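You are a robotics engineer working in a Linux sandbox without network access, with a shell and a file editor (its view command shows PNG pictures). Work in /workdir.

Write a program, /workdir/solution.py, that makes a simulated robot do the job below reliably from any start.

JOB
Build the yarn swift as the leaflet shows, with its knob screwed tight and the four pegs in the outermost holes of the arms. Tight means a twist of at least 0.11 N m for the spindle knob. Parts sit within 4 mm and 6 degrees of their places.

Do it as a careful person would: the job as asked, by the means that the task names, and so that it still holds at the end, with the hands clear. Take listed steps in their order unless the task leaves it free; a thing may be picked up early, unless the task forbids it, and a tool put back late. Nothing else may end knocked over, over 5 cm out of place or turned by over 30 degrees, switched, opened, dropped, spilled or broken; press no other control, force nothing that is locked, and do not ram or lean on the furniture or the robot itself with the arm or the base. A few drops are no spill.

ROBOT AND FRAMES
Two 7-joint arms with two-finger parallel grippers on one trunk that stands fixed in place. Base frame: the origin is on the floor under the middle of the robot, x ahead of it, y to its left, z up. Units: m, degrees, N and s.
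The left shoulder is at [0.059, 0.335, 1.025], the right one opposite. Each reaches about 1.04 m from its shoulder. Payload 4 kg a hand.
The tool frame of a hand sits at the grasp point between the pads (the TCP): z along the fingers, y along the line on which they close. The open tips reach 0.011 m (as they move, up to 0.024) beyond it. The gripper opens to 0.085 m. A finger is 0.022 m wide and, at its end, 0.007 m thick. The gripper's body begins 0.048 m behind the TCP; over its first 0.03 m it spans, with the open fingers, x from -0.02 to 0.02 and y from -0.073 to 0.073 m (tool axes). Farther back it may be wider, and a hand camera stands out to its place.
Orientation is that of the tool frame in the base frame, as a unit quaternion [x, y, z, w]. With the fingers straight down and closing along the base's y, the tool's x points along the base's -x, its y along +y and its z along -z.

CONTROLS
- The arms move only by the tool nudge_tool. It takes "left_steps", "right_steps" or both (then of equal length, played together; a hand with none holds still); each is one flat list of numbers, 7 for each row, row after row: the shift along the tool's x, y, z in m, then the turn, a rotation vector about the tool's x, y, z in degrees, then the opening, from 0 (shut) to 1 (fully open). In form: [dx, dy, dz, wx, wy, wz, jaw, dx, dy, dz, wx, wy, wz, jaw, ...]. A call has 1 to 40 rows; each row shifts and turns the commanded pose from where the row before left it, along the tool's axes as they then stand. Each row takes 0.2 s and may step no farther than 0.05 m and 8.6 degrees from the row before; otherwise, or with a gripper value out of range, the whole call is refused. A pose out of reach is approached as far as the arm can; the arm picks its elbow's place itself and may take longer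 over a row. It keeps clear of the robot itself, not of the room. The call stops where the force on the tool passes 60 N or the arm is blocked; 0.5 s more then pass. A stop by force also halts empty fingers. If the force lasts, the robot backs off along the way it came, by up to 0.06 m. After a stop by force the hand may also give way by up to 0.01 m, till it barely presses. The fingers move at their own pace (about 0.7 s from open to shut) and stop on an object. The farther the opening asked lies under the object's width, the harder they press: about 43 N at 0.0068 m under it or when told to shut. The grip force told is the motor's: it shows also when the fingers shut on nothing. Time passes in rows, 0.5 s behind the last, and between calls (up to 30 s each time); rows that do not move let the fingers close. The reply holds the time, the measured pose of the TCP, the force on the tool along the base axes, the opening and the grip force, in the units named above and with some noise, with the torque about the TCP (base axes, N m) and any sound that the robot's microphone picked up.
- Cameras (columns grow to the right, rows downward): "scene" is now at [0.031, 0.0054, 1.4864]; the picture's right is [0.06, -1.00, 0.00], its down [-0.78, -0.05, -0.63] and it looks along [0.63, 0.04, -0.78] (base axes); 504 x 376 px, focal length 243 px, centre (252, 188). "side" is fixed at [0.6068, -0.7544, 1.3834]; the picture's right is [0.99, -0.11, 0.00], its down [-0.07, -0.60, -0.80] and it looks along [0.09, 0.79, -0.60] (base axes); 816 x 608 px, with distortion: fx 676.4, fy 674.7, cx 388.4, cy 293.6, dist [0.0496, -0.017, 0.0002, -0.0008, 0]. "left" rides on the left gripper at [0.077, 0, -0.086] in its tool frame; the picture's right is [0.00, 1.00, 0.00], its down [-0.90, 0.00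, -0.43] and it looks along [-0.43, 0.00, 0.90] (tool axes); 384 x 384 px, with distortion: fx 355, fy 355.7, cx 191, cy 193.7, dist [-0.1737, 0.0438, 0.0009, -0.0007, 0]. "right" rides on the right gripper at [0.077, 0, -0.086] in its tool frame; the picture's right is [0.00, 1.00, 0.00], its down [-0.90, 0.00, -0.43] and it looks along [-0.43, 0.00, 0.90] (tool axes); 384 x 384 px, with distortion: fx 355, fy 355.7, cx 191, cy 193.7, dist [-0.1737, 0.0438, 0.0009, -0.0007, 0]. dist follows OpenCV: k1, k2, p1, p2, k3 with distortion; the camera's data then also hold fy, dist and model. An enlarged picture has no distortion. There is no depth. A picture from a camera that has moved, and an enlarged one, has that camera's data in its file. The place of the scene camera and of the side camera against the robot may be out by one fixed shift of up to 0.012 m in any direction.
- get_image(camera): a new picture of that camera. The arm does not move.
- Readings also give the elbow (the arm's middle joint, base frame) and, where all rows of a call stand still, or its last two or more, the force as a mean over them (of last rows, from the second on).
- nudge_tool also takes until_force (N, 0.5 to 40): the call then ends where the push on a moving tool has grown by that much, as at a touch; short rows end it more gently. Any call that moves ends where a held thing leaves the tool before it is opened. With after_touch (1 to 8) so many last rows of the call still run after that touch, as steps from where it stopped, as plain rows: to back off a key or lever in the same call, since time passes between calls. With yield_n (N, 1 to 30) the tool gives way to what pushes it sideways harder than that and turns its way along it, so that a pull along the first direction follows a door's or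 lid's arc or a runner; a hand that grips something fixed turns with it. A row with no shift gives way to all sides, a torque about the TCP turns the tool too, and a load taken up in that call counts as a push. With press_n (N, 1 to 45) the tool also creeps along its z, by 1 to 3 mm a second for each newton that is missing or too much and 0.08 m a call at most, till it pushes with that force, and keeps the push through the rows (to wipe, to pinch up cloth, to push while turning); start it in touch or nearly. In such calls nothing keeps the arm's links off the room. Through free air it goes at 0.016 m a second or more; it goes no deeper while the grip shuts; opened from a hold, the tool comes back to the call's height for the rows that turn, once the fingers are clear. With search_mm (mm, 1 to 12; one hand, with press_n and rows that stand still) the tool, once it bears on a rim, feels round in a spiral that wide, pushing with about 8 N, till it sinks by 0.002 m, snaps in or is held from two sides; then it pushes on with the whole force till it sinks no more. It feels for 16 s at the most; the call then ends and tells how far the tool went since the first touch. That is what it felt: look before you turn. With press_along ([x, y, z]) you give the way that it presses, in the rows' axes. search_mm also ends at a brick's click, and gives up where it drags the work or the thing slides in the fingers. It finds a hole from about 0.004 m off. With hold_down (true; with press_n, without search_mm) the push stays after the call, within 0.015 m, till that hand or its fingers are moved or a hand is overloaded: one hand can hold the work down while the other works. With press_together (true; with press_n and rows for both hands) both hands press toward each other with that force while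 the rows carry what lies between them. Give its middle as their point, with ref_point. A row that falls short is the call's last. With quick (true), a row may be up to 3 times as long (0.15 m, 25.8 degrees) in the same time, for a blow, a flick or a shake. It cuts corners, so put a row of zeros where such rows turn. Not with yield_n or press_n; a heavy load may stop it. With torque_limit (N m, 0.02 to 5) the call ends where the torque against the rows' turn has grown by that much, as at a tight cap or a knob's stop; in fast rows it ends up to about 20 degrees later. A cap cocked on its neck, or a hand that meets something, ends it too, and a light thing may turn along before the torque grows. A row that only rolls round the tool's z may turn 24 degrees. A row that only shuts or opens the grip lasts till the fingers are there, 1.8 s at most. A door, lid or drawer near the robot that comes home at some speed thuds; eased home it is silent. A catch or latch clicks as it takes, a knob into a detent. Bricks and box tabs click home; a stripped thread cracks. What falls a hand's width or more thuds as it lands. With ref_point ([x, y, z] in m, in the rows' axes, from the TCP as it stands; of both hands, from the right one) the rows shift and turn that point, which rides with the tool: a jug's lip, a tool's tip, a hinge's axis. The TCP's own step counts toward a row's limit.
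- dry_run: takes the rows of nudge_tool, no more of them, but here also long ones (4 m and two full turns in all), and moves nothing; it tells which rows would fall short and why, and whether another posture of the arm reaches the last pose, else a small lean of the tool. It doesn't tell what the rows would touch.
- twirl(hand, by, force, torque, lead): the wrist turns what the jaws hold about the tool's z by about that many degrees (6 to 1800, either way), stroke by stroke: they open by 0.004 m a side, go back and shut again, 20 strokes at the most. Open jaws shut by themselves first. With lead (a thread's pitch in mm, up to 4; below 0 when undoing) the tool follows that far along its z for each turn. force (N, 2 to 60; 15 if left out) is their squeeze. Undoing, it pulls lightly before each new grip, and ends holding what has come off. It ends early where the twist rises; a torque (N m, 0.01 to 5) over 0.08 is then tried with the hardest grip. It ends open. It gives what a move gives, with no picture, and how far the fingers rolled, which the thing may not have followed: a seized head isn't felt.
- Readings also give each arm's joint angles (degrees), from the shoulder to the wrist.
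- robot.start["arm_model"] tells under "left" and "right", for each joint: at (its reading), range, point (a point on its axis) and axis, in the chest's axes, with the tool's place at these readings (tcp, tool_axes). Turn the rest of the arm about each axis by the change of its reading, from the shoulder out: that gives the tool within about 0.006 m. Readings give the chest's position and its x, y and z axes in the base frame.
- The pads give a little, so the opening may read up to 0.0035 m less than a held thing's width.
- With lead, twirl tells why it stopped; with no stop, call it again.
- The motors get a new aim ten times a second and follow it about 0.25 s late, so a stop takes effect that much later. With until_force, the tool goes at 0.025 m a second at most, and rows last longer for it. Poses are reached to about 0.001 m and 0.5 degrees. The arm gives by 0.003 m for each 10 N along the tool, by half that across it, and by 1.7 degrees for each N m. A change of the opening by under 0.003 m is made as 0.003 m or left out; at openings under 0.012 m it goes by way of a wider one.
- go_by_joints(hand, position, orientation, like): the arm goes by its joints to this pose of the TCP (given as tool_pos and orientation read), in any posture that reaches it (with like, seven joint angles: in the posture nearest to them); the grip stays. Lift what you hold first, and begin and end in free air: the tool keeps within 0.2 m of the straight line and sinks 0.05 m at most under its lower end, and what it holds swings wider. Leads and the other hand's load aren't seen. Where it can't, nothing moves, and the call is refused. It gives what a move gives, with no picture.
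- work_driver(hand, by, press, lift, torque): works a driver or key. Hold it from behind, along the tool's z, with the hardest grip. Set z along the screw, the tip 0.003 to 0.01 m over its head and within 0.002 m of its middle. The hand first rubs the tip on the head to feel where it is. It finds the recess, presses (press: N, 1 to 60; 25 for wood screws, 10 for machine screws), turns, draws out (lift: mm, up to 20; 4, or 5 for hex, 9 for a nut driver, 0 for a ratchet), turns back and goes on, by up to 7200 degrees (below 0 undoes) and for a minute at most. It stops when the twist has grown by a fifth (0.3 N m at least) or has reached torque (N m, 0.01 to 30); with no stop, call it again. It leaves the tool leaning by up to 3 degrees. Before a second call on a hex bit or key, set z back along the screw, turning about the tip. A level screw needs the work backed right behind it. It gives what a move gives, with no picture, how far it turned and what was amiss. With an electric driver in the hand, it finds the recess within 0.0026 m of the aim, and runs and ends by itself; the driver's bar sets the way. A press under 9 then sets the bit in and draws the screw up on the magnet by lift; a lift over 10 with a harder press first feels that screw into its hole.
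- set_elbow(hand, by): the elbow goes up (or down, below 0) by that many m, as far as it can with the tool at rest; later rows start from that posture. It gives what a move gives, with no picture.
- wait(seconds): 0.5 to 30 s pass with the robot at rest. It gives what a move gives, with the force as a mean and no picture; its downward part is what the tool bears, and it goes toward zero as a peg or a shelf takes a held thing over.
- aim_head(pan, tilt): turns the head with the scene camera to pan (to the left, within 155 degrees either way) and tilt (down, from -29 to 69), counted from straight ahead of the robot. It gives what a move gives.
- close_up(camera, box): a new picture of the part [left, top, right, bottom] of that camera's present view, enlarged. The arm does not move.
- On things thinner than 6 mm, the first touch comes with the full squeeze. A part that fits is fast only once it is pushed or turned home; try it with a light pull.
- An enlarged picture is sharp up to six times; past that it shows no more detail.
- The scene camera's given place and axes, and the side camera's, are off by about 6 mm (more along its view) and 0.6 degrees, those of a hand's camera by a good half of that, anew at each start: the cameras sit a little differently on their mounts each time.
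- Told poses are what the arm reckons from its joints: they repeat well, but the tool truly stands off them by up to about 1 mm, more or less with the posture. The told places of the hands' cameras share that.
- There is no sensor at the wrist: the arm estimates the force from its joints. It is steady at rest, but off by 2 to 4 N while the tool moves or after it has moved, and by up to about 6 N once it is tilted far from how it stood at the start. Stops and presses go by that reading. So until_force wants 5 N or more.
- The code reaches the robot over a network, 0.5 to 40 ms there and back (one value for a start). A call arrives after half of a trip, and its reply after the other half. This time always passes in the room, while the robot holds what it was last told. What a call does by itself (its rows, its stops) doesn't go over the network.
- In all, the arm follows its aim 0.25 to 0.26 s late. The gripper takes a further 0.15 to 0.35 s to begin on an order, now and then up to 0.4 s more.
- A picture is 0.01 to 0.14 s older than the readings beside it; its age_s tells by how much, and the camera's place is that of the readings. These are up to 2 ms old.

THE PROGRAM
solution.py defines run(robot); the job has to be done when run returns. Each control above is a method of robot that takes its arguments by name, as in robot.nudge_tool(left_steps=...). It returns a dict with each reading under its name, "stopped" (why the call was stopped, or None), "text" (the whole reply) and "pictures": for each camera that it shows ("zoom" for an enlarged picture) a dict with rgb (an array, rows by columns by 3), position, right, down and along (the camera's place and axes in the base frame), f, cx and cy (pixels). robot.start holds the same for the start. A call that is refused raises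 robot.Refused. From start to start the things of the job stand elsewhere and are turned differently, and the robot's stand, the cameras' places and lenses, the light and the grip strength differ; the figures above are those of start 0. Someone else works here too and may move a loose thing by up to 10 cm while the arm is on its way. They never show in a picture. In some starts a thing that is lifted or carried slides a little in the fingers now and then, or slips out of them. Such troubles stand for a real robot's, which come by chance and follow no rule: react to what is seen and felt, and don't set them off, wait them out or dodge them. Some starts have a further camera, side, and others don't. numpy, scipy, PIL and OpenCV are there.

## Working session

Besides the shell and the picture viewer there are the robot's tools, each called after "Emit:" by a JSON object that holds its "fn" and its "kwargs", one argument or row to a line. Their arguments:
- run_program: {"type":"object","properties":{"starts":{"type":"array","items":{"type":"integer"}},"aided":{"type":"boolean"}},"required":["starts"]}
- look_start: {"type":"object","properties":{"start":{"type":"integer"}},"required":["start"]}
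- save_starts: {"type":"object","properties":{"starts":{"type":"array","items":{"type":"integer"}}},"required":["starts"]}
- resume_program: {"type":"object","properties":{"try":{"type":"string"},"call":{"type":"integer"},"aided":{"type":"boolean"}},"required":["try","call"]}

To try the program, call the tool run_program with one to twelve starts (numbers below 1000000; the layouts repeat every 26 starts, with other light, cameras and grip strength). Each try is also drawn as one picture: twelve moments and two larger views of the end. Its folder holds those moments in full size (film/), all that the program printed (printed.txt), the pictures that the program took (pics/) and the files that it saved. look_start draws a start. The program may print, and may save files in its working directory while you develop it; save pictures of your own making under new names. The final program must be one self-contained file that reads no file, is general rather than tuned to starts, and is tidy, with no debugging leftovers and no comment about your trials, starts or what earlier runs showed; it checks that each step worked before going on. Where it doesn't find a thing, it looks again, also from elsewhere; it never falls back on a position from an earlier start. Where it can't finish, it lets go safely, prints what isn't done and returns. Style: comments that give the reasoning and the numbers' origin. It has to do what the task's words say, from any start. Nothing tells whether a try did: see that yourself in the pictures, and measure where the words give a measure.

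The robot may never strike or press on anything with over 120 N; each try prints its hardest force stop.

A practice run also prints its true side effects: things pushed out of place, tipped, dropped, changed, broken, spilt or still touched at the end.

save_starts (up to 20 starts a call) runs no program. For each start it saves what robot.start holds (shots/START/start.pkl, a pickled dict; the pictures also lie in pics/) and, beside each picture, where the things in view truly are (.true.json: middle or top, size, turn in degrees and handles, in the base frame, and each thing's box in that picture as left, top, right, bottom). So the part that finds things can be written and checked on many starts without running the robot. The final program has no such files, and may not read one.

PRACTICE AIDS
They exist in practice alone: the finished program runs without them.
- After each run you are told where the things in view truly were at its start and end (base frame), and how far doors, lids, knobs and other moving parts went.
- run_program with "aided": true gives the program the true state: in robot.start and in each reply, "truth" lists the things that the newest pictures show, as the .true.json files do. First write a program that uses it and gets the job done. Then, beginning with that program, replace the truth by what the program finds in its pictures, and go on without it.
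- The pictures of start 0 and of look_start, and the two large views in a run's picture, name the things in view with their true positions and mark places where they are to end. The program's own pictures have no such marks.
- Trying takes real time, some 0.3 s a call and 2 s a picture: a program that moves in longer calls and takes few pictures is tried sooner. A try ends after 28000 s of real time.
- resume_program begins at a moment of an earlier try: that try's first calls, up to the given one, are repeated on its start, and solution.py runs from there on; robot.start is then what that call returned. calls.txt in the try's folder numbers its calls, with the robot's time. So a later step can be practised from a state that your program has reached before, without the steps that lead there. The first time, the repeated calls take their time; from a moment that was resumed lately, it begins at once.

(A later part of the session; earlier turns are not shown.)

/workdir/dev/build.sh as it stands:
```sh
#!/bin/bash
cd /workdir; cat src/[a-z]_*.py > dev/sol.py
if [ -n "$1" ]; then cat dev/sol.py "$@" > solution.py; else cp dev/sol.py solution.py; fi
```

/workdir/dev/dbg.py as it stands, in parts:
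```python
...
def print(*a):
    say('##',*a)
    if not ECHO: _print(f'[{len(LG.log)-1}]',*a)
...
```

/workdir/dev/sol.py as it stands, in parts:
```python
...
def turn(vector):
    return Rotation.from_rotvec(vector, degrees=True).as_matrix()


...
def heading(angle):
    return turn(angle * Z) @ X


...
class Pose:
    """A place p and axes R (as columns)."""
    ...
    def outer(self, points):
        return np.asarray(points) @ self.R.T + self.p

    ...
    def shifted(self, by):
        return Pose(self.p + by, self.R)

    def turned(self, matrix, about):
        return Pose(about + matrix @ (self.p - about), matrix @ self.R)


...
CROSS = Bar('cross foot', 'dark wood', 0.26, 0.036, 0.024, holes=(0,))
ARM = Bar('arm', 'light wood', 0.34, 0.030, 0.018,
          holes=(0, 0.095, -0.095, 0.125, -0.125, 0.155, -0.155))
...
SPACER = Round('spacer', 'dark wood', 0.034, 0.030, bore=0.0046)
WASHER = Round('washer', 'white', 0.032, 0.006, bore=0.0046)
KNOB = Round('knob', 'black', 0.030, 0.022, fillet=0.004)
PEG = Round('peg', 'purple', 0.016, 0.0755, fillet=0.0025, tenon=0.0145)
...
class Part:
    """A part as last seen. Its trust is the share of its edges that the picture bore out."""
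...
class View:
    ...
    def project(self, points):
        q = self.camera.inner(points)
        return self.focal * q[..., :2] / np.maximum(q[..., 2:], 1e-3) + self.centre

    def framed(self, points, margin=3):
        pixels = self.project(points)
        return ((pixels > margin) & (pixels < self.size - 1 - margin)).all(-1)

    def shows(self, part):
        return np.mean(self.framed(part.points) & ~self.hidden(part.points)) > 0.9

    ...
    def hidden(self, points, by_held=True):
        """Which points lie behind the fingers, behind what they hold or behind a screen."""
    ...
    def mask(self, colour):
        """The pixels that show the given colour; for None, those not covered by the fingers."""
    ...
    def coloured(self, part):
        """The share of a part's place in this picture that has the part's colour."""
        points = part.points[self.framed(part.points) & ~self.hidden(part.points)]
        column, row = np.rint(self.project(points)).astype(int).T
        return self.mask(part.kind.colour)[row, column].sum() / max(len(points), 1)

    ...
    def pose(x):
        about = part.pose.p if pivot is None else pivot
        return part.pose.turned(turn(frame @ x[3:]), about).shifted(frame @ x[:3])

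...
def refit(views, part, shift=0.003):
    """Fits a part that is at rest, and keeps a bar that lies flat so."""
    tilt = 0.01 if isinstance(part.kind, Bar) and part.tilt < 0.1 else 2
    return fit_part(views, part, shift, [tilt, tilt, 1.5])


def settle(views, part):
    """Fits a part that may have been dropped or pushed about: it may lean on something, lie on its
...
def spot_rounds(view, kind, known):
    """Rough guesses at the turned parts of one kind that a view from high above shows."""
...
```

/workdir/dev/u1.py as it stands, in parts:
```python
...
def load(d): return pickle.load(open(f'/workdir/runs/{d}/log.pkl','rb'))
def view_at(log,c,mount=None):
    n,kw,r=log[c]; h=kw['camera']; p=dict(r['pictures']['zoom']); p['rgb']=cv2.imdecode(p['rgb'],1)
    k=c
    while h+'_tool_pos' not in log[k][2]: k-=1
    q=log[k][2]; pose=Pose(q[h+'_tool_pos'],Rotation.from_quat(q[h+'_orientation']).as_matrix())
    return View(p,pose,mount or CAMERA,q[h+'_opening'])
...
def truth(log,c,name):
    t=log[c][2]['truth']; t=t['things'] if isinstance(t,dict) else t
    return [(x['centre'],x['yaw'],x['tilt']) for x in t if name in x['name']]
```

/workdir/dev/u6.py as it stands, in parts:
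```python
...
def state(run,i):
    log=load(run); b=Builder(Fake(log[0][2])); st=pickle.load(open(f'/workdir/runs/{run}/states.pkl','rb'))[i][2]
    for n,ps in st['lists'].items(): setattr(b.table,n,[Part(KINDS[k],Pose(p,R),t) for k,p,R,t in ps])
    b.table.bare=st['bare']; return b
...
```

```bash
cd /workdir && cat dev/show.py dev/d.sh dev/u1.py dev/u6.py dev/dbg.py; dev/d.sh 044_start38 440 500 | cut -c1-220 | head -80
```

```text
# usage: show.py rundir call... -> pics/m.png ; lists calls when given a range a:b with -l
import sys,pickle,cv2,numpy as np
d=sys.argv[1]; log=pickle.load(open(f'/workdir/runs/{d}/log.pkl','rb'))
args=sys.argv[2:]; listing='-l' in args; args=[a for a in args if a!='-l']
calls=[]
for a in args:
    if ':' in a: x,y=a.split(':'); calls+=range(int(x),min(int(y)+1,len(log)))
    else: calls.append(int(a))
ims=[]
for c in calls:
    n,kw,r=log[c]
    if listing:
        h='left' if ('left_steps' in kw or kw.get('hand')=='left' or kw.get('camera')=='left') else 'right'
        print(c,n,h,f"{r.get('clock',0):.1f}",r.get(h+'_tool_pos'),r.get(h+'_opening'),r.get(h+'_force'),{k:(len(v)//7 if 'steps' in k else v) for k,v in kw.items() if k not in('hand','camera','like','orientation')},(r.get('stopped') or '')[:40],[r[k] for k in r if 'sound' in k])
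    if n in('close_up','get_image'):
        for k,v in r['pictures'].items():
            im=cv2.imdecode(v['rgb'],1)[...,::-1]; im=cv2.resize(im,(384,384)).copy(); cv2.putText(im,str(c),(4,18),0,.6,(0,0,255),2); ims.append(im)
if ims:
    cols=min(4,len(ims)); ims+=[ims[0]*0]*(-len(ims)%cols)
    cv2.imwrite('/workdir/pics/m.png',np.vstack([np.hstack(ims[i:i+cols]) for i in range(0,len(ims),cols)]))
#!/bin/bash
# d.sh run from to [exclude-regex]
awk -F'[][ ]' -v a=$2 -v b=$3 '$2>=a && $2<=b' /workdir/runs/$1/detail.txt | grep -Ev "${4:-feel True}" | sed -E 's/ +/ /g; s/\[ /[/g; s/ \]/]/g; s/ [0-9]+s\]/]/' | cut -c1-${W:-165}
import sys; sys.path.insert(0,'/workdir/dev')
from sol import *
import pickle
np.set_printoptions(precision=2,suppress=True,linewidth=170)
def load(d): return pickle.load(open(f'/workdir/runs/{d}/log.pkl','rb'))
def view_at(log,c,mount=None):
    n,kw,r=log[c]; h=kw['camera']; p=dict(r['pictures']['zoom']); p['rgb']=cv2.imdecode(p['rgb'],1)
    k=c
    while h+'_tool_pos' not in log[k][2]: k-=1
    q=log[k][2]; pose=Pose(q[h+'_tool_pos'],Rotation.from_quat(q[h+'_orientation']).as_matrix())
    return View(p,pose,mount or CAMERA,q[h+'_opening'])
if __name__=='__main__':
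    log=load('020_start0')
    print(log[0][2]['arm_model']['left']['range'], log[0][2]['arm_model']['right']['range'])
    # pad/finger brightness across full pictures
    for d in('020_start0','020_start6'):
        log=load(d); out=[]
        for c,(n,kw,r) in enumerate(log):
            if n=='close_up' and kw['box']==[0,0,384,384] and kw['camera']=='right':
                v=view_at(log,c); v.mask(None); r_,g,b=np.log(v.rgb+4).transpose(2,0,1); t=np.dstack([g,r_-g,b-g])
                out.append((c,round(float(v.camera.p[2]),2),np.median(t[v.free&(g>np.median(g[v.free]))],0)))
        for o in out[::3]: print(*o,end=' | ')
        print()
    log=load('020_start0'); print([l for l in open('/workdir/runs/020_start0/detail.txt') if 'mount' in l])
def truth(log,c,name):
    t=log[c][2]['truth']; t=t['things'] if isinstance(t,dict) else t
    return [(x['centre'],x['yaw'],x['tilt']) for x in t if name in x['name']]
from u1 import *
import time
class Fake:
    Refused=ValueError
    def __init__(s,st): s.start=st
    def dry_run(s,**k): return {'text':'every row is in reach'}
KINDS={k.name:k for k in (*KIT,RACK,UNSEEN)}
def state(run,i):
    log=load(run); b=Builder(Fake(log[0][2])); st=pickle.load(open(f'/workdir/runs/{run}/states.pkl','rb'))[i][2]
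    for n,ps in st['lists'].items(): setattr(b.table,n,[Part(KINDS[k],Pose(p,R),t) for k,p,R,t in ps])
    b.table.bare=st['bare']; return b
def desc(t): return (t[1].name,round(float(bearing(np.cross(Z,t[2].R[:,1])))),round(float(np.degrees(np.arcsin(t[2].R[2,0])))),round(t[3],3))
if __name__=='__main__':
    b=state('027_start18',3); T=b.table
    print([(p.kind.name,p.pose.p*1000,p.tilt) for p in T.loose],T.skew)
    for p in T.loose:
        t=time.process_time(); print(T.better_site(p)*1000,time.process_time()-t)
    p=T.loose[0]; sh=T.better_site(p); T.move_swift(0*Z,-T.skew,LOWER_ARM)
    passing=[T.obstacles(but=T.built)-s*sh for s in(.5,1)]
    for f in T.feet: print([desc(t) for t in takings(f,SLIDING_GRIPS,b.hands,np.vstack([T.obstacles([f]),*passing]))])
    T.move_swift(sh)
    for a in range(0,90,15):
        print(a,[len(takings(p,GRIPS[PEG]+MOVING_GRIPS[PEG],b.hands,T.obstacles([p]))) for p in T.loose],T.better_site(p)*1000); T.move_swift(0*Z,15,LOWER_ARM)


# ---- development only
import pickle as _pk, time as _time, traceback as _tb, os as _os
np.set_printoptions(precision=2,suppress=True,linewidth=170)
REPLAY=None; UPTO=0; STOP_AT_TROUBLE=False
class Logger:
    def __init__(s,robot,old=None,upto=0):
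        s.robot=robot; s.Refused=getattr(robot,'Refused',ValueError); s.old=old; s.upto=upto
        s.start=old[0][2] if old else robot.start; s.log=[('start',{},s.start)]; s.truth=[]; s.clock=0; s.last=s.start
    def __getattr__(s,name):
        def call(**kw):
            n=len(s.log)
            if s.old and n<=s.upto:
                if n>=len(s.old): raise SystemExit('log ended')
                if s.old[n][0]!=name:
                    if name=='dry_run': return {'text':'every row is in reach'}
                    while s.old[n][0]=='dry_run': s.log.append(s.old[n]); n+=1
                    if s.old[n][0]!=name: raise SystemExit(f'replay differs at {n}: {name} for {s.old[n][0]}')
                packed=s.old[n][2]; r=dict(packed)
                if r.get('pictures'): r['pictures']={k:dict(v,rgb=cv2.imdecode(v['rgb'],1)) for k,v in r['pictures'].items()}
            else:
                r=getattr(s.robot,name)(**kw); packed=dict(r)
                if r.get('pictures'): packed['pictures']={k:dict(v,rgb=cv2.imencode('.png',v['rgb'])[1]) for k,v in r['pictures'].items()}
            s.log.append((name,kw,packed)); s.clock=r.get('clock',s.clock)
            if 'left_force' in r: s.last=r
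            if r.get('pictures') and 'truth' in r: t=r['truth']; s.truth=t['things'] if isinstance(t,dict) else t
            if r.get('stopped'): say('   stop:',r['stopped'][:70])
            if name=='dry_run' and 'every row' not in r['text']: say('   dry:',r['text'][:110])
            for k in r:
                if 'sound' in k or 'heard' in k: say('   SOUND',r[k]); _print(f'[{len(s.log)-1}] sound',r[k])
            return r
        return call
LG=None; DETAIL=[]
def say(*a):
    t=' '.join(str(x) for x in a); DETAIL.append(f'[{len(LG.log)-1} {LG.clock:.0f}s] {t}')
    if ECHO: _print(DETAIL[-1])
ECHO=False; _print=print
def print(*a):
    say('##',*a)
    if not ECHO: _print(f'[{len(LG.log)-1}]',*a)
_NAMES={FOOT:'spindle foot',CROSS:'cross foot',ARM:'swift arm',SPACER:'spindle spacer',WASHER:'nylon washer',KNOB:'spindle knob',PEG:'yarn peg',Tip:'spindle foot'}
def versus(part,pose=None):
    pose=pose or part.pose; k=part.kind; ts=[t for t in LG.truth if t['name']==_NAMES[k]]; o=f"{getattr(k,'name','tip')} {np.round(pose.p*1000,1)} tilt {Part(k,pose).tilt:.1f} q {part.trust:.2f}"
    if isinstance(k,Bar): o+=f' yaw {Part(k,pose).yaw:.1f}'
    if ts:
        off=Z*{FOOT:-.037,PEG:.00725,Tip:.049}.get(k,0); t=min(ts,key=lambda t:norm(t['centre']+off-pose.p))
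        o+=f" | err {np.round((pose.p-t['centre']-off)*1000,1)} tilt {t['tilt']}"+(f" yaw {t['yaw']}" if isinstance(k,Bar) else '')
    return o
def after(cls,name,fn):
    f=getattr(cls,name)
    def g(*a,**k):
        r=f(*a,**k); fn(r,*a,**k); return r
    setattr(cls,name,g)
after(Hand,'check_hold',lambda r,h,*e,**k:say('  hold',versus(h.held,h.pose*h.held.pose),'in hand',h.held.pose.p*1000))
after(Hand,'feel',lambda r,h,g,**k:say('  feel',r,(h.pose.p-g.p.round(3))*1000,'F',LG.last[h.name+'_force']))
after(Hand,'calibrate',lambda r,h:say('  mount',r,(h.mount.p-CAMERA.p)*1000))
after(Hand,'twirl',lambda r,h,**k:say('  twirl',LG.last.get('fingers rolled'),h.pose.p*1000,h.opening))
after(Builder,'inspect',lambda r,*a:say('  inspect',versus(r)))
after(Builder,'sight_target',lambda r,*a:say('  target',versus(r[0])))
after(Builder,'plan',lambda r,b,p,*a:(r or p.trust<1 and not a[1]) and say('  plan',versus(p),r and (r[0].name,round(float(bearing(np.cross(Z,r[1].R[:,1])))),round(float(np.degrees(np.arcsin(r[1].R[2,0])))),round(r[3],3),'->',round(float(bearing(np.cross(Z,r[2].R[:,1])))),round(float(np.degrees(np.arcsin(r[2].R[2,0])))))))
after(Builder,'put_down',lambda r,*a,**k:say('  put down',versus(r)))
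after(Builder,'confirm',lambda r,b,k,s:say('== confirm',k.name,r))
after(Hand,'search',lambda r,h:say('  search',LG.last.get('the '+h.name+' tool went since the first touch')))
after(Builder,'follow_swift',lambda r,b:say('  swift',*[versus(p) for p in b.table.built if p.kind in(FOOT,ARM) and not p.flipped]))
after(Table,'take_stock',lambda r,b,*s:say('  stock',' '.join(f"{p.kind.name[:3]}{'v'*int(p.flipped)}{p.pose.p[0]*1000:.0f},{p.pose.p[1]*1000:.0f}"+(f"/{p.tilt:.0f}" if p.tilt>1 else '')+(f"({p.trust:.2f})" if p.trust<.75 else '') for p in b.loose)))
_run=run
def run(robot):
    global LG
    LG=Logger(robot,_pk.load(open(REPLAY,'rb')) if REPLAY else None,UPTO)
    try: _run(LG)
    except Exception: _print(_tb.format_exc()[-400:])
    finally:
        if robot is not None:
            _pk.dump(LG.log,open('log.pkl','wb')); open('detail.txt','w').write('\n'.join(DETAIL)+'\n')
        _print('calls',len(LG.log),'clock',LG.clock,'cpu %.0f'%_time.process_time())
# snapshots of the state at each step, for resuming
_KINDS={k.name:k for k in (*KIT,RACK,UNSEEN)}; STATES=[]; RESUME=None
def _freeze(b):
    f=lambda ps:[(p.kind.name,p.pose.p,p.pose.R,p.trust) for p in ps]
    return dict(lists={n:f(getattr(b.table,n)) for n in('loose','built','fixtures')},bare=b.table.bare.copy(),hands=[(h.mount.p,h.mount.R,h.white,h.jaw) for h in b.hands])
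_persist=Builder.persist; _count=[0]
def persist(b,name,step):
    k=_count[0]; _count[0]+=1
    if RESUME:
        run_,first=RESUME[:2]
        if k==0:
            st=_pk.load(open(f'/workdir/runs/{run_}/states.pkl','rb'))[RESUME[-1]][2]; b._st=st
            for h,(p,R,w,j) in zip(b.hands,st['hands']): h.mount,h.white,h.jaw=Pose(p,R),w,j
            for n,ps in st['lists'].items(): setattr(b.table,n,[Part(_KINDS[k_],Pose(p,R),t) for k_,p,R,t in ps])
            b.table.bare=st['bare']
        if k<first: return None
    c=len(LG.log)-1
    while LG.log[c][0] in('close_up','dry_run'): c-=1
    STATES.append((name,c,_freeze(b))); say('>>>> step',k,name,'resume at',c)
    if LG.robot is not None: _pk.dump(STATES,open('states.pkl','wb'))
    return _persist(b,name,step)
Builder.persist=persist
_Linit=Logger.__init__
def _init(s,robot,old=None,upto=0):
    _Linit(s,robot,old,upto)
    if RESUME and not old:
        st=dict(_pk.load(open(f'/workdir/runs/{RESUME[0]}/log.pkl','rb'))[0][2]); st.update({k:v for k,v in robot.start.items() if k!='pictures'})
        s.start=s.last=st; s.log=[('start',{},st)]
Logger.__init__=_init
after(Builder,'turn_arms',lambda r,b,a:say('  turned arms',round(a,1)))
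_fp=fit_part
def fit_part(views,part,shift,tilt,*a,**k):
    r=_fp(views,part,shift,tilt,*a,**k)
    if part.kind is ARM and np.ndim(tilt) and list(tilt)==[0.05,2,0.7]: say('  rocked %.1f mm q %.2f'%(155*(r.pose.R[2,0]-part.pose.R[2,0]),r.trust))
    return r

def _lined(r,b,h,seat,mouth):
    k=h.held.kind
    if k is PEG:
        h.look(mouth); ts=[t for t in LG.truth if t['name']=='yarn peg']; ar=[t for t in LG.truth if t['name']=='swift arm']
        if ts and ar:
            t=min(ts,key=lambda t:norm(t['centre']-(h.pose*h.held.pose).p))
            holes=[np.array(a['centre'])+.155*heading(a['yaw']+q) for a in ar for q in(0,90,180,270)]
            ho=min(holes,key=lambda q:norm(q-mouth)); say('  lined: true peg - hole',(t['centre']-ho-.054*Z)*1000,'tilt',t['tilt'],'| mouth err',(mouth-ho-.009*Z)*1000)
after(Builder,'line_up',_lined)
after(Builder,'slide_swift',lambda r,b,a:say('  slid swift',a*1000))
_lg=Hand.let_go
def let_go(h,w):
    if h.held and h.held.kind is PEG:
        h.look(h.pose.p); ts=[t for t in LG.truth if t['name']=='yarn peg']
        if ts: t=min(ts,key=lambda t:norm(t['centre']-h.pose.p)); say('  release at',t['centre'],t['tilt'])
    return _lg(h,w)
Hand.let_go=let_go
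after(Builder,"push",lambda r,b,p:say("  push",r,versus(p)))
[441] hold washer [598.8 -8.2 858.5] tilt 0.5 q 0.84 | err [-0.2 -0.2 1.5] tilt 0 in hand [-5.85 -0.04 20.02]
[441] target tip [634.6 -30.4 838.8] tilt 0.3 q 0.92 | err [-0.4 -0.4 0.8] tilt 0
[445] hold washer [634.1 -30.9 833.4] tilt 0.2 q 0.89 | err [0.1 0.1 1.4] tilt 1 in hand [-5.81 -0.07 19.95]
[447] hold washer [633.9 -30.9 824.6] tilt 0.6 q 0.82 | err [-0.1 0.1 0.6] tilt 1 in hand [-5.84 -0.04 19.98]
[454] inspect washer [633.8 -30.4 821.9] tilt 0.7 q 0.85 | err [-0.2 -0.4 0.9] tilt 0
[454] == confirm washer True
[454] >>>> step 8 knob resume at 452
[459] stock kno527,-321(0.39) peg730,-305 peg785,-305 peg673,-305 peg614,-305
[467] stock kno527,-321(0.39) peg730,-305 peg785,-305 peg673,-305 peg614,-305
[470] stock kno527,-321(0.39) peg730,-305 peg785,-305 peg673,-305 peg614,-305
[476] stock kno527,-321(0.39) peg730,-305 peg785,-305 peg673,-305 peg614,-305
[482] stock kno532,-322 peg729,-305 peg787,-305 peg671,-304 peg613,-304
[489] stock kno532,-322(0.37) peg787,-305 peg730,-305 peg673,-305 peg614,-305
[493] stock kno533,-321 peg787,-305 peg730,-305 peg673,-305 peg614,-305
[499] stock kno533,-324 peg615,-307 peg787,-305 peg730,-307 peg673,-307
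```

```bash
cd /workdir && python3 dev/show.py 044_start38 -l 455:459 480:482 486:493
```

```text
455 nudge_tool right 667.3 [0.5493, -0.3212, 1.0301] 0.0485 [-0.1, 0.8, 0.5] {'right_steps': 17}  []
456 nudge_tool right 668.6 [0.5493, -0.3212, 1.0301] 0.0852 [-0.1, 0.8, 0.4] {'right_steps': 1}  []
457 close_up right 0.0 None None None {'box': [0, 0, 384, 384]}  []
458 close_up right 0.0 None None None {'box': [160, 205, 224, 269]}  []
459 close_up right 0.0 None None None {'box': [162, 200, 226, 264]}  []
480 nudge_tool right 700.1 [0.6259, -0.3297, 1.0303] 0.0852 [1.2, -0.4, -1.1] {'right_steps': 1}  []
481 close_up right 0.0 None None None {'box': [0, 0, 384, 384]}  []
482 close_up right 0.0 None None None {'box': [153, 270, 217, 334]}  []
486 nudge_tool right 705.8 [0.5497, -0.3222, 1.0299] 0.0852 [0.0, 1.8, -0.4] {'right_steps': 1}  []
487 close_up right 0.0 None None None {'box': [0, 0, 384, 384]}  []
488 close_up right 0.0 None None None {'box': [161, 202, 225, 266]}  []
489 close_up right 0.0 None None None {'box': [162, 203, 226, 267]}  []
490 nudge_tool right 709.5 [0.5503, -0.5003, 1.0301] 0.0852 [0.6, 0.9, 0.7] {'right_steps': 12}  []
491 nudge_tool right 710.3 [0.5503, -0.5003, 1.0302] 0.0852 [0.8, 0.9, 0.7] {'right_steps': 1}  []
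492 close_up right 0.0 None None None {'box': [0, 0, 384, 384]}  []
493 close_up right 0.0 None None None {'box': [8, 202, 72, 266]}  []
```

View /workdir/pics/m.png

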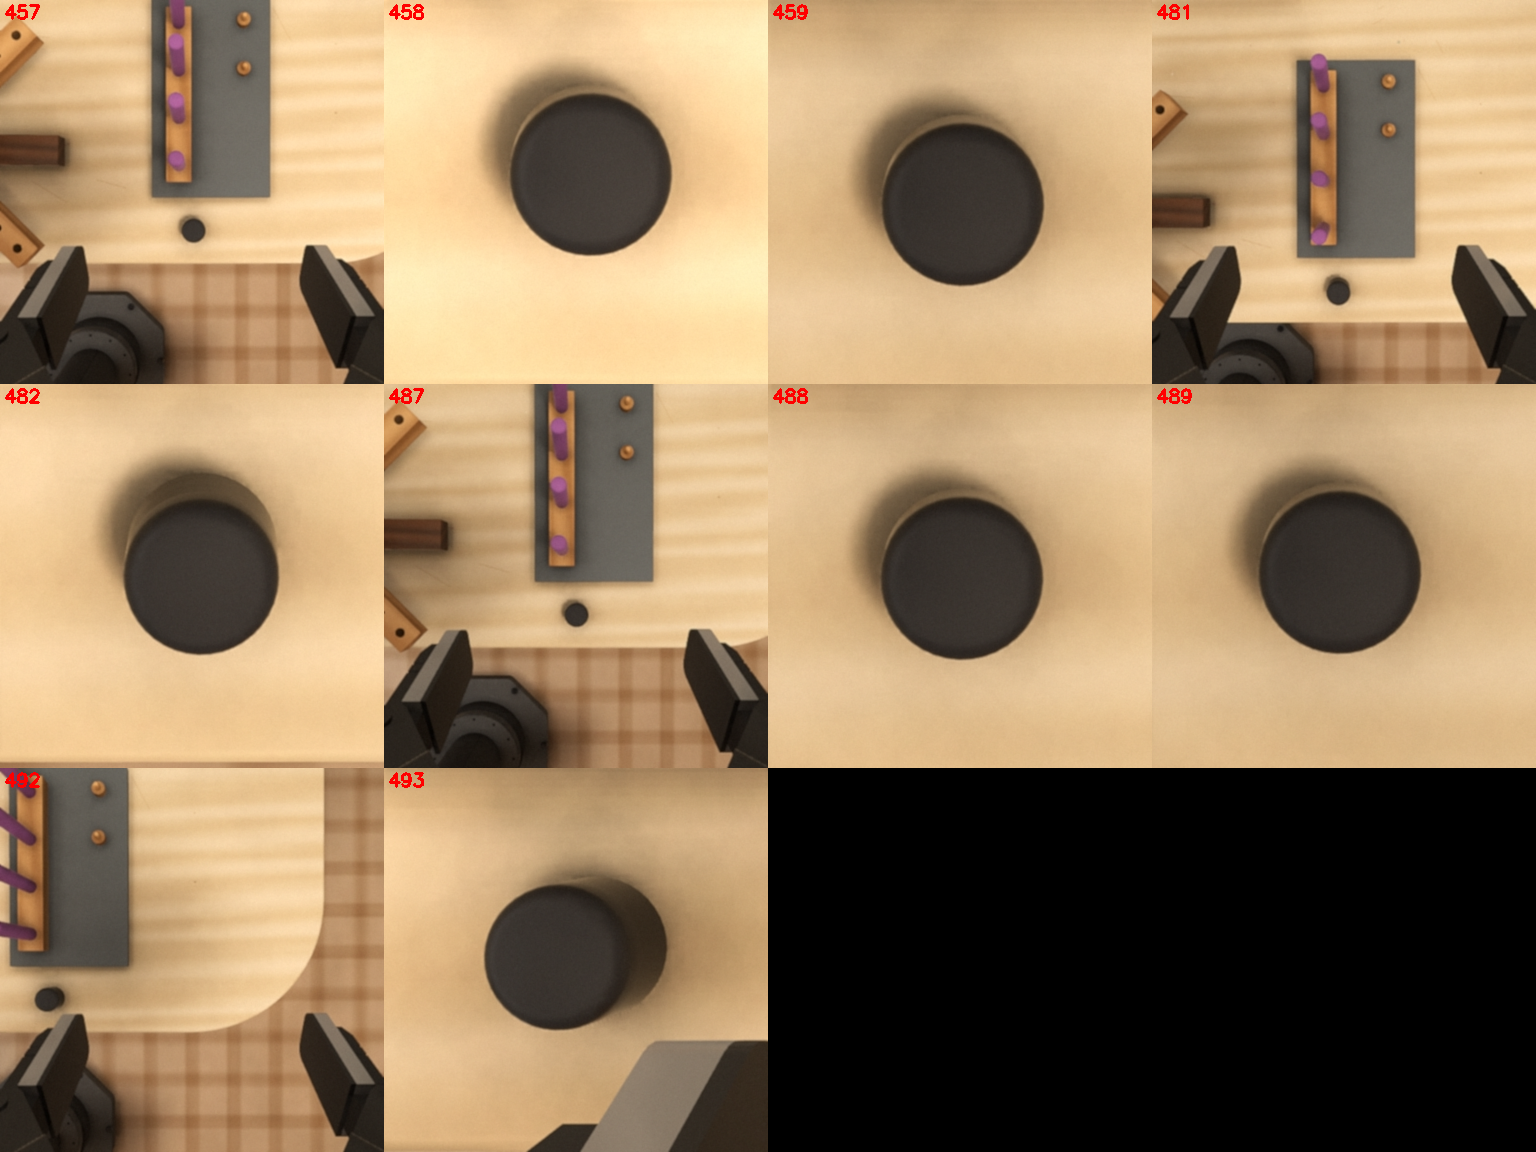

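```bash
cd /workdir && dev/build.sh && cat > dev/y1.py <<'E'
from u6 import *
log=load('044_start38'); st=pickle.load(open('/workdir/runs/044_start38/states.pkl','rb'))
s=st[8][2]; m=Pose(*s['hands'][1][:2])
b=state('044_start38',8)
k=[p for p in b.table.loose if p.kind is KNOB][0]
print(k.pose.p*1000,k.trust,truth(log,457,'knob'))
for w,zs in((457,(458,459)),(481,(482,)),(487,(488,489)),(492,(493,))):
    v=view_at(log,w,m)
    print(w,'shows',v.shows(k),'refit',refit([v],k,0.001).trust,[g.pose.p*1000 for g in spot_rounds(v,KNOB,[])])
    for z in zs:
        for g in [k]+spot_rounds(v,KNOB,[]):
            r=refit([view_at(log,z,m)],g,0.004)
            f=settle([view_at(log,z,m)],g)
            print('  ',z,'refit %.2f'%r.trust,f.pose.p*1000,'tilt %.0f q %.2f col %.2f'%(f.tilt,f.trust,v.coloured(f)),f.pose.R[2,2])
E
cd dev && python3 y1.py
```

```text
[ 526.67 -320.86  737.77] 0.9827586206896551 [([0.535, -0.323, 0.751], -56.0, 0)]
457 shows True refit 1.0 [array([ 534.87, -322.89,  754.  ])]
   458 refit 1.00 [ 532.14 -323.    747.04] tilt 5 q 1.00 col 0.31 0.9960207941323274
   458 refit 0.79 [ 532.71 -322.88  747.31] tilt 1 q 0.79 col 0.35 0.9999366536518278
   459 refit 1.00 [ 532.19 -323.02  747.46] tilt 5 q 1.00 col 0.31 0.9962577442594228
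   459 refit 0.84 [ 532.74 -322.89  747.61] tilt 1 q 0.84 col 0.35 0.9998896757057323
481 shows True refit 0.9482758620689655 [array([ 530.47, -322.39,  754.  ])]
   482 refit 0.91 [ 531.97 -322.37  748.  ] tilt 2 q 0.91 col 0.50 0.9994079054859882
   482 refit 0.90 [ 532.42 -322.38  749.32] tilt 1 q 0.90 col 0.49 0.9997693682523805
487 shows True refit 1.0 [array([ 532.27, -323.89,  754.  ])]
   488 refit 1.00 [ 532.2  -322.73  747.02] tilt 5 q 1.00 col 0.31 0.9960628296434161
   488 refit 0.78 [ 532.8  -322.62  747.43] tilt 1 q 0.78 col 0.34 0.9999238340100751
   489 refit 1.00 [ 532.25 -322.65  747.01] tilt 5 q 1.00 col 0.31 0.9967353987395899
   489 refit 1.00 [ 532.91 -322.66  747.8 ] tilt 0 q 1.00 col 0.34 0.999986300246963
492 shows True refit 0.9827586206896551 [array([ 532.87, -324.99,  754.  ])]
   493 refit 0.86 [ 532.97 -320.65  747.66] tilt 2 q 0.86 col 0.54 0.9994674539493046
   493 refit 0.86 [ 533.12 -321.15  748.72] tilt 1 q 0.86 col 0.53 0.9998623252495615
```

```bash
cd /workdir/dev && cat > y2.py <<'E'
from u6 import *
import glob,os
# knob / other tones across debug runs, using truth
out=[]
for d in sorted(glob.glob('/workdir/runs/0[2-4]*_start*')):
    if not os.path.exists(d+'/log.pkl') or not os.path.exists(d+'/states.pkl'): continue
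    r=os.path.basename(d)
    log=load(r)
    if 'truth' not in log[0][2] or len(log)<300: continue
    try: st=pickle.load(open(d+'/states.pkl','rb'))
    except: continue
    if st[0][0]!='first look': continue
    s=st[1][2]; row=[]
    for c,(n,kw,q) in enumerate(log[:900]):
        if n=='close_up' and kw['box']==[0,0,384,384] and 'truth' in q:
            t=truth(log,c,'knob')
            if not t: continue
            m=Pose(*s['hands'][kw['camera']=='right'][:2]); v=view_at(log,c,m)
            if v.camera.p[2]<1.1: continue
            k=Part(KNOB,Pose(t[0][0]))
            if not v.shows(k) or t[0][2]>5: continue
            v.mask(None)
            px=v.project(k.pose.p+0.011*Z).round().astype(int)
            rgb=v.rgb[px[1]-3:px[1]+4,px[0]-3:px[0]+4].mean((0,1)); rr,g,b=np.log(rgb+4)
            row.append([*(np.array([g,rr-g,b-g])-v.white),v.coloured(k),*v.white])
            if len(row)>5: break
    if row: row=np.array(row); print(r,np.median(row,0),'min col %.2f'%row[:,3].min(),flush=True)
E
python3 y2.py
```

```text
024_start13 [-1.44 -0.06  0.21  0.93  5.24  0.1  -0.19] min col 0.51
024_start18 [-1.38 -0.07  0.21  0.86  5.22  0.12 -0.21] min col 0.80
024_start6 [-1.31 -0.05  0.18  0.91  5.34  0.09 -0.21] min col 0.67
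032_start13 [-1.44 -0.07  0.21  0.91  5.22  0.1  -0.19] min col 0.35
032_start14 [-1.33 -0.08  0.18  0.56  5.34  0.03 -0.16] min col 0.52
032_start25 [-1.33 -0.08  0.2   0.84  5.31  0.05 -0.16] min col 0.77
032_start6 [-1.3  -0.05  0.18  0.93  5.34  0.09 -0.21] min col 0.66
033_start10 [-1.39 -0.04  0.2   0.96  5.36  0.1  -0.22] min col 0.35
033_start12 [-1.34 -0.07  0.19  0.53  5.32  0.08 -0.15] min col 0.47
033_start16 [-1.25 -0.06  0.19  0.53  5.42  0.08 -0.18] min col 0.46
033_start17 [-1.39 -0.07  0.2   0.88  5.23  0.05 -0.2 ] min col 0.41
033_start19 [-1.32 -0.07  0.18  0.84  5.38  0.06 -0.22] min col 0.82
033_start20 [-1.34 -0.07  0.18  0.54  5.49 -0.   -0.16] min col 0.42
033_start22 [-1.36 -0.05  0.19  0.52  5.44  0.08 -0.19] min col 0.37
033_start23 [-1.4  -0.08  0.2   0.97  5.36  0.07 -0.2 ] min col 0.42
033_start24 [-1.29 -0.06  0.19  0.54  5.39  0.07 -0.13] min col 0.36
033_start3 [-1.36 -0.08  0.2   0.6   5.35  0.07 -0.11] min col 0.44
033_start4 [-1.34 -0.08  0.2   0.58  5.34  0.07 -0.23] min col 0.48
033_start7 [-1.35 -0.07  0.19  0.93  5.3   0.15 -0.26] min col 0.42
037_start0 [-1.36 -0.07  0.19  0.89  5.36  0.08 -0.2 ] min col 0.88
037_start1 [-1.31 -0.08  0.2   0.62  5.35  0.03 -0.09] min col 0.55
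037_start13 [-1.44 -0.06  0.21  0.91  5.22  0.1  -0.2 ] min col 0.84
037_start2 [-1.35 -0.09  0.2   0.86  5.37  0.07 -0.18] min col 0.82
037_start25 [-1.4  -0.08  0.19  0.89  5.35  0.05 -0.16] min col 0.83
037_start5 [-1.3  -0.07  0.19  0.58  5.37  0.08 -0.16] min col 0.53
037_start8 [-1.34 -0.08  0.19  0.51  5.32  0.05 -0.18] min col 0.44
037_start9 [-1.33 -0.04  0.19  0.91  5.26  0.1  -0.19] min col 0.90
038_start0 [-1.37 -0.07  0.19  0.93  5.34  0.08 -0.2 ] min col 0.87
038_start1 [-1.26 -0.08  0.2   0.58  5.38  0.03 -0.09] min col 0.54
038_start13 [-1.41 -0.07  0.21  0.91  5.23  0.1  -0.19] min col 0.89
038_start2 [-1.33 -0.09  0.2   0.86  5.37  0.07 -0.18] min col 0.81
038_start4 [-1.35 -0.08  0.2   0.57  5.36  0.07 -0.23] min col 0.54
038_start8 [-1.38 -0.08  0.18  0.54  5.41  0.05 -0.18] min col 0.54
044_start32 [-1.34 -0.08  0.19  0.9   5.34  0.08 -0.2 ] min col 0.70
044_start38 [-1.33 -0.05  0.18  0.44  5.36  0.16 -0.27] min col 0.42
044_start39 [-1.35 -0.03  0.16  0.94  5.42  0.09 -0.25] min col 0.88
044_start40 [-1.37 -0.08  0.19  0.6   5.33  0.07 -0.18] min col 0.51
044_start41 [-1.32 -0.04  0.2   0.81  5.44  0.11 -0.19] min col 0.50
044_start44 [-1.33 -0.02  0.16  0.95  5.5   0.06 -0.21] min col 0.39
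044_start45 [-1.34 -0.08  0.19  0.82  5.27  0.12 -0.16] min col 0.78
044_start46 [-1.4  -0.1   0.21  0.61  5.26  0.04 -0.15] min col 0.58
044_start47 [-1.34 -0.07  0.19  0.88  5.45  0.07 -0.2 ] min col 0.84
044_start48 [-1.4  -0.09  0.21  0.58  5.18  0.11 -0.23] min col 0.39
```

```bash
cd /workdir/dev && cat > y3.py <<'E'
from u6 import *
import glob,os,collections
def new(self,part):
    points=part.pose.outer(part.kind.body*(1-0.004/part.kind.half).clip(0))
    points=points[self.framed(points)&~self.hidden(points)]
    column,row=np.rint(self.project(points)).astype(int).T
    return self.mask(part.kind.colour)[row,column].sum()/max(len(points),1)
N={CROSS:'cross foot',ARM:'swift arm',SPACER:'spindle spacer',WASHER:'nylon washer',KNOB:'spindle knob',PEG:'yarn peg'}
res=collections.defaultdict(list); rng=np.random.default_rng(0)
for d in sorted(glob.glob('/workdir/runs/0[34][2378]_start*')+glob.glob('/workdir/runs/044*')):
    if not os.path.exists(d+'/log.pkl') or not os.path.exists(d+'/states.pkl'): continue
    r=os.path.basename(d); log=load(r)
    if 'truth' not in log[0][2] or len(log)<300: continue
    st=pickle.load(open(d+'/states.pkl','rb'))
    if st[0][0]!='first look': continue
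    s=st[1][2]; cs=[c for c,(n,kw,q) in enumerate(log[:800]) if n=='close_up' and kw['box']==[0,0,384,384] and 'truth' in q]
    cs=[c for c in cs if view_at(log,c).camera.p[2]>1.1]
    for c in cs[:4]+cs[4::5][:3]:
        kw=log[c][1]; m=Pose(*s['hands'][kw['camera']=='right'][:2]); v=view_at(log,c,m)
        for kind,name in N.items():
            for t in truth(log,c,name):
                if 5<t[2]<175: continue
                k=Part(kind,Pose(np.array(t[0])+Z*(.00725 if kind is PEG else 0),turn(t[1]*Z)))
                if isinstance(kind,Bar):
                    k2=Part(kind,Pose(k.pose.p,turn((t[1]+90)*Z)))
                    if v.coloured(k2)>v.coloured(k): k=k2
                if not v.shows(k): continue
                k.pose=k.pose.shifted(rng.normal(0,.001,3))
                f=Part(kind,k.pose.shifted(heading(rng.uniform(0,360))*.04).turned(turn(45*Z),k.pose.p))
                res[kind.name].append((v.coloured(k),new(v,k),v.coloured(f),new(v,f)))
for k,a in res.items():
    a=np.array(a); print(k,len(a),'true old',np.percentile(a[:,0],[1,5,25,50]),'new',np.percentile(a[:,1],[1,5,25,50]),'| false old',np.percentile(a[:,2],[50,95,99]),'new',np.percentile(a[:,3],[50,95,99]))
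E
python3 y3.py
```

```text
arm 144 true old [0.74 0.76 0.83 0.85] new [0.82 0.84 0.95 0.97] | false old [0.26 0.32 0.34] new [0.26 0.33 0.35]
cross foot 110 true old [0.51 0.66 0.86 0.91] new [0.53 0.74 0.98 0.99] | false old [0.27 0.48 0.59] new [0.27 0.51 0.61]
spacer 60 true old [0.02 0.15 0.55 0.75] new [0.   0.   0.69 1.  ] | false old [0.   0.84 0.93] new [0.   0.95 0.98]
washer 149 true old [0.   0.   0.66 0.74] new [0.   0.   0.86 0.9 ] | false old [0.   0.26 0.31] new [0.   0.28 0.38]
knob 84 true old [0.38 0.46 0.53 0.65] new [0.78 0.84 1.   1.  ] | false old [0.   0.21 0.62] new [0.   0.14 0.73]
peg 382 true old [0.71 0.73 0.78 0.8 ] new [0.96 0.99 1.   1.  ] | false old [0.   0.29 0.44] new [0.   0.29 0.54]
```

```bash
cd /workdir && grep -E "##|>>>>|SOUND|DROP|forced" runs/044_start44/detail.txt | cut -c1-150 | tail -45; cat dev/drop.py dev/rnd.py
```

```text
[611 968s]    SOUND thud
[612 970s] ## THROWN [0.72 0.12 0.97]
[612 970s] >>>> step 13 peg resume at 612
[617 974s] ## peg: it is no longer where it was
[729 1106s] >>>> step 14 peg resume at 727
[761 1160s] ## peg: it is no longer where it was
[807 1223s] ##   fetch peg [ 780.3 -136.1  749. ] tilt 90.0 q 0.81 | err [-2.7  7.9 -6.3] tilt 90 yaw 103
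[823 1248s] ## peg: the fingers had no room to grip it
[901 1338s] >>>> step 15 last look resume at 899
[947 1407s] >>>> step 16 peg resume at 945
[1003 1505s] ##   fetch peg [ 780.3 -135.4  748.3] tilt 90.0 q 0.98 | err [-2.7  8.6 -7. ] tilt 90 yaw 103
[1024 1538s] ## peg: the fingers had no room to grip it
[1070 1603s] ##   fetch peg [688.3 163.1 748.3] tilt 90.0 q 0.99 | err [-6.7  5.1 -6.9] tilt 90 yaw 134
[1086 1626s] ## peg: the fingers had no room to grip it
[1129 1685s] ##   fetch peg [ 780.3 -136.5  748. ] tilt 90.0 q 1.00 | err [-2.7  7.5 -7.2] tilt 90 yaw 103
[1148 1714s] ## peg: the fingers had no room to grip it
[1191 1773s] ##   fetch peg [ 780.6 -136.6  748. ] tilt 90.0 q 0.99 | err [-2.4  7.4 -7.2] tilt 90 yaw 103
[1229 1837s] ## peg: the fingers had no room to grip it
[1274 1901s] ##   fetch peg [688.4 162.6 748.2] tilt 90.0 q 0.99 | err [-6.6  4.6 -7.1] tilt 90 yaw 134
[1353 2000s] >>>> step 17 peg resume at 1351
[1387 2060s] ##   fetch peg [ 780.7 -135.9  748.1] tilt 90.0 q 0.97 | err [-2.3  8.1 -7.1] tilt 90 yaw 103
[1408 2094s] ## peg: the fingers had no room to grip it
[1458 2161s] ##   fetch peg [ 780.7 -136.1  748. ] tilt 90.0 q 0.99 | err [-2.3  7.9 -7.2] tilt 90 yaw 103
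[1458 2161s] ## peg: the fingers had no room to grip it
[1503 2217s] ##   fetch peg [ 780.7 -136.1  748. ] tilt 90.0 q 0.99 | err [-2.3  7.9 -7.3] tilt 90 yaw 103
[1503 2217s] ## peg: the fingers had no room to grip it
[1548 2273s] ##   fetch peg [ 780.7 -136.   748.2] tilt 90.0 q 0.99 | err [-2.3  8.  -7. ] tilt 90 yaw 103
[1548 2273s] ## peg: the fingers had no room to grip it
[1593 2328s] ##   fetch peg [ 780.8 -136.1  748. ] tilt 90.0 q 1.00 | err [-2.2  7.9 -7.3] tilt 90 yaw 103
[1593 2328s] ## peg: the fingers had no room to grip it
[1638 2384s] ##   fetch peg [ 780.4 -136.   748.1] tilt 90.0 q 1.00 | err [-2.6  8.  -7.1] tilt 90 yaw 103
[1638 2384s] ## peg: the fingers had no room to grip it
[1683 2440s] ##   fetch peg [ 780.3 -135.8  748.1] tilt 90.0 q 1.00 | err [-2.7  8.2 -7.2] tilt 90 yaw 103
[1683 2440s] ## peg: the fingers had no room to grip it
[1728 2496s] ##   fetch peg [ 780.2 -136.   748.1] tilt 90.0 q 1.00 | err [-2.8  8.  -7.2] tilt 90 yaw 103
[1728 2496s] ## peg: the fingers had no room to grip it
[1773 2551s] ##   fetch peg [ 780.9 -136.1  748. ] tilt 90.0 q 1.00 | err [-2.1  7.9 -7.2] tilt 90 yaw 103
[1773 2551s] ## peg: the fingers had no room to grip it
[1818 2607s] ##   fetch peg [ 780.6 -136.1  748. ] tilt 90.0 q 0.99 | err [-2.4  7.9 -7.3] tilt 90 yaw 103
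[1818 2607s] ## peg: the fingers had no room to grip it
[1863 2663s] ##   fetch peg [ 780.7 -135.6  748. ] tilt 90.0 q 0.98 | err [-2.3  8.4 -7.3] tilt 90 yaw 103
[1863 2663s] ## peg: the fingers had no room to grip it
[1908 2719s] ##   fetch peg [ 780.7 -136.   748. ] tilt 90.0 q 0.99 | err [-2.3  8.  -7.2] tilt 90 yaw 103
[1908 2719s] ## peg: the fingers had no room to grip it
[1908 2719s] ## Gave up at: peg. Not built in: 1 x peg.
# development only: drops parts on purpose while they are carried
DROP={}; SEED=0; LAST_STEP=99; _rng=None; _armed=[None]
_pick=Builder.pick
def pick(b,part,seat,choices):
    global _rng
    _rng=_rng or np.random.default_rng(SEED)
    plan=DROP.get(part.kind.name,[])
    _armed[0]=plan[0] if plan else None
    try: return _pick(b,part,seat,choices)
    finally: _armed[0]=None
Builder.pick=pick
_goal=[None]; _travel=Builder.travel
def travel(b,h,goal,*a):
    if h.held and _armed[0] is not None and _goal[0] is None:
        share=DROP[h.held.kind.name].pop(0)
        if share>0: _goal[0]=(goal.p,(1-share)*norm((goal.p-h.aim.p)[:2]))
        else: _armed[0]=None
    return _travel(b,h,goal,*a)
Builder.travel=travel
_move=Hand.move
def move(h,*way,step=0.035,**o):
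    if h.held and _goal[0] is not None:
        rows=h.rows(way,step,7); ks=[i for i,(r,a) in enumerate(rows) if norm((a.p-_goal[0][0])[:2])<_goal[0][1]]
        if ks:
            k=ks[0]; _goal[0]=None; _armed[0]=None
            rows=[(r[:6]+[0.0 if i<k else (h.held.girth+.008)/WIDEST],a) for i,(r,a) in enumerate(rows[:k+3])]
            for f in range(0,len(rows),40): h.call('nudge_tool',**h.steps(rows[f:f+40]))
            print('DROPPED at',rows[min(k,len(rows)-1)][1].p); h.exact=False
            h.read(h.call('nudge_tool',**h.steps([([0]*7,None)])))
            return
    return _move(h,*way,step=step,**o)
Hand.move=move
_stack=Builder.stack
def stack(b,kind,*a):
    how=DROP.pop('lay '+kind.name,None)
    if how:
        tilt,yaw=(180,0) if how[0]<0 else (90,360*how[0]); R=turn(yaw*Z)@turn(tilt*Y)
        part=b.locate(kind,False,0); keep=GRIPS[kind]; GRIPS[kind]=ALL_GRIPS[kind]
        try:
            seat=Pose(b.free_seats(part)[0].p*(X+Y)+(TABLE-(kind.body@R.T)[:,2].min())*Z,R)
            laid=b.put_down(b.fetch(part,seat),seat); b.table.loose.remove(laid); print('LAID',kind.name,seat.p,tilt,yaw)
        finally: GRIPS[kind]=keep
        raise Trouble('laid')
    return _stack(b,kind,*a)
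Builder.stack=stack
_persist2=Builder.persist
def persist(b,name,step):
    if _count[0]>LAST_STEP: raise Trouble('end of test')
    return _persist2(b,name,step)
Builder.persist=persist
_fetch=Builder.fetch
def fetch(b,part,seat):
    if part.pose.R[2,2]<.99 and isinstance(part.kind,Round): print('  fetch',versus(part),'yaw %.0f'%bearing(part.pose.R[:,2]))
    return _fetch(b,part,seat)
Builder.fetch=fetch
_set_peg=Builder.set_peg
def set_peg(b,arm,end,attempt):
    r=_set_peg(b,arm,end,attempt)
    if DROP.get('throw') and len(b.table.pegs)>=2+(SEED//3)%2:
        share=DROP.pop('throw')[0]; peg=max(b.table.pegs,key=lambda p:p.pose.p[0]+.1*p.pose.p[1])
        ready=b.straddle(peg,peg.pose,UPRIGHT_GRIPS[PEG],b.table.obstacles(but=b.table.built))
        if ready:
            h=ready[0]; h.clamp(PEG.width); h.back_out(); h.move(h.aim.shifted(.035*heading(360*share))); h.grip(.04); h.rise(.06); print('THROWN',h.pose.p)
    return r
Builder.set_peg=set_peg
after(Builder,'move_neighbour',lambda r,b,p:say('  neighbour',r))
# development only: which parts are dropped, by start
_run3=run
def run(robot):
    global DROP,SEED
    SEED=int(abs(robot.start['right_tool_pos'][0]*1e4+robot.start['left_tool_pos'][1]*1e5))%100000; g=np.random.default_rng(SEED)
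    DROP={k:[float(g.uniform(.05,.95)) if x>0 else x for x in v] for k,v in PLANS[SEED%len(PLANS)].items()}
    _print('drops',{k:np.round(v,2).tolist() for k,v in DROP.items()}); _run3(robot)
```

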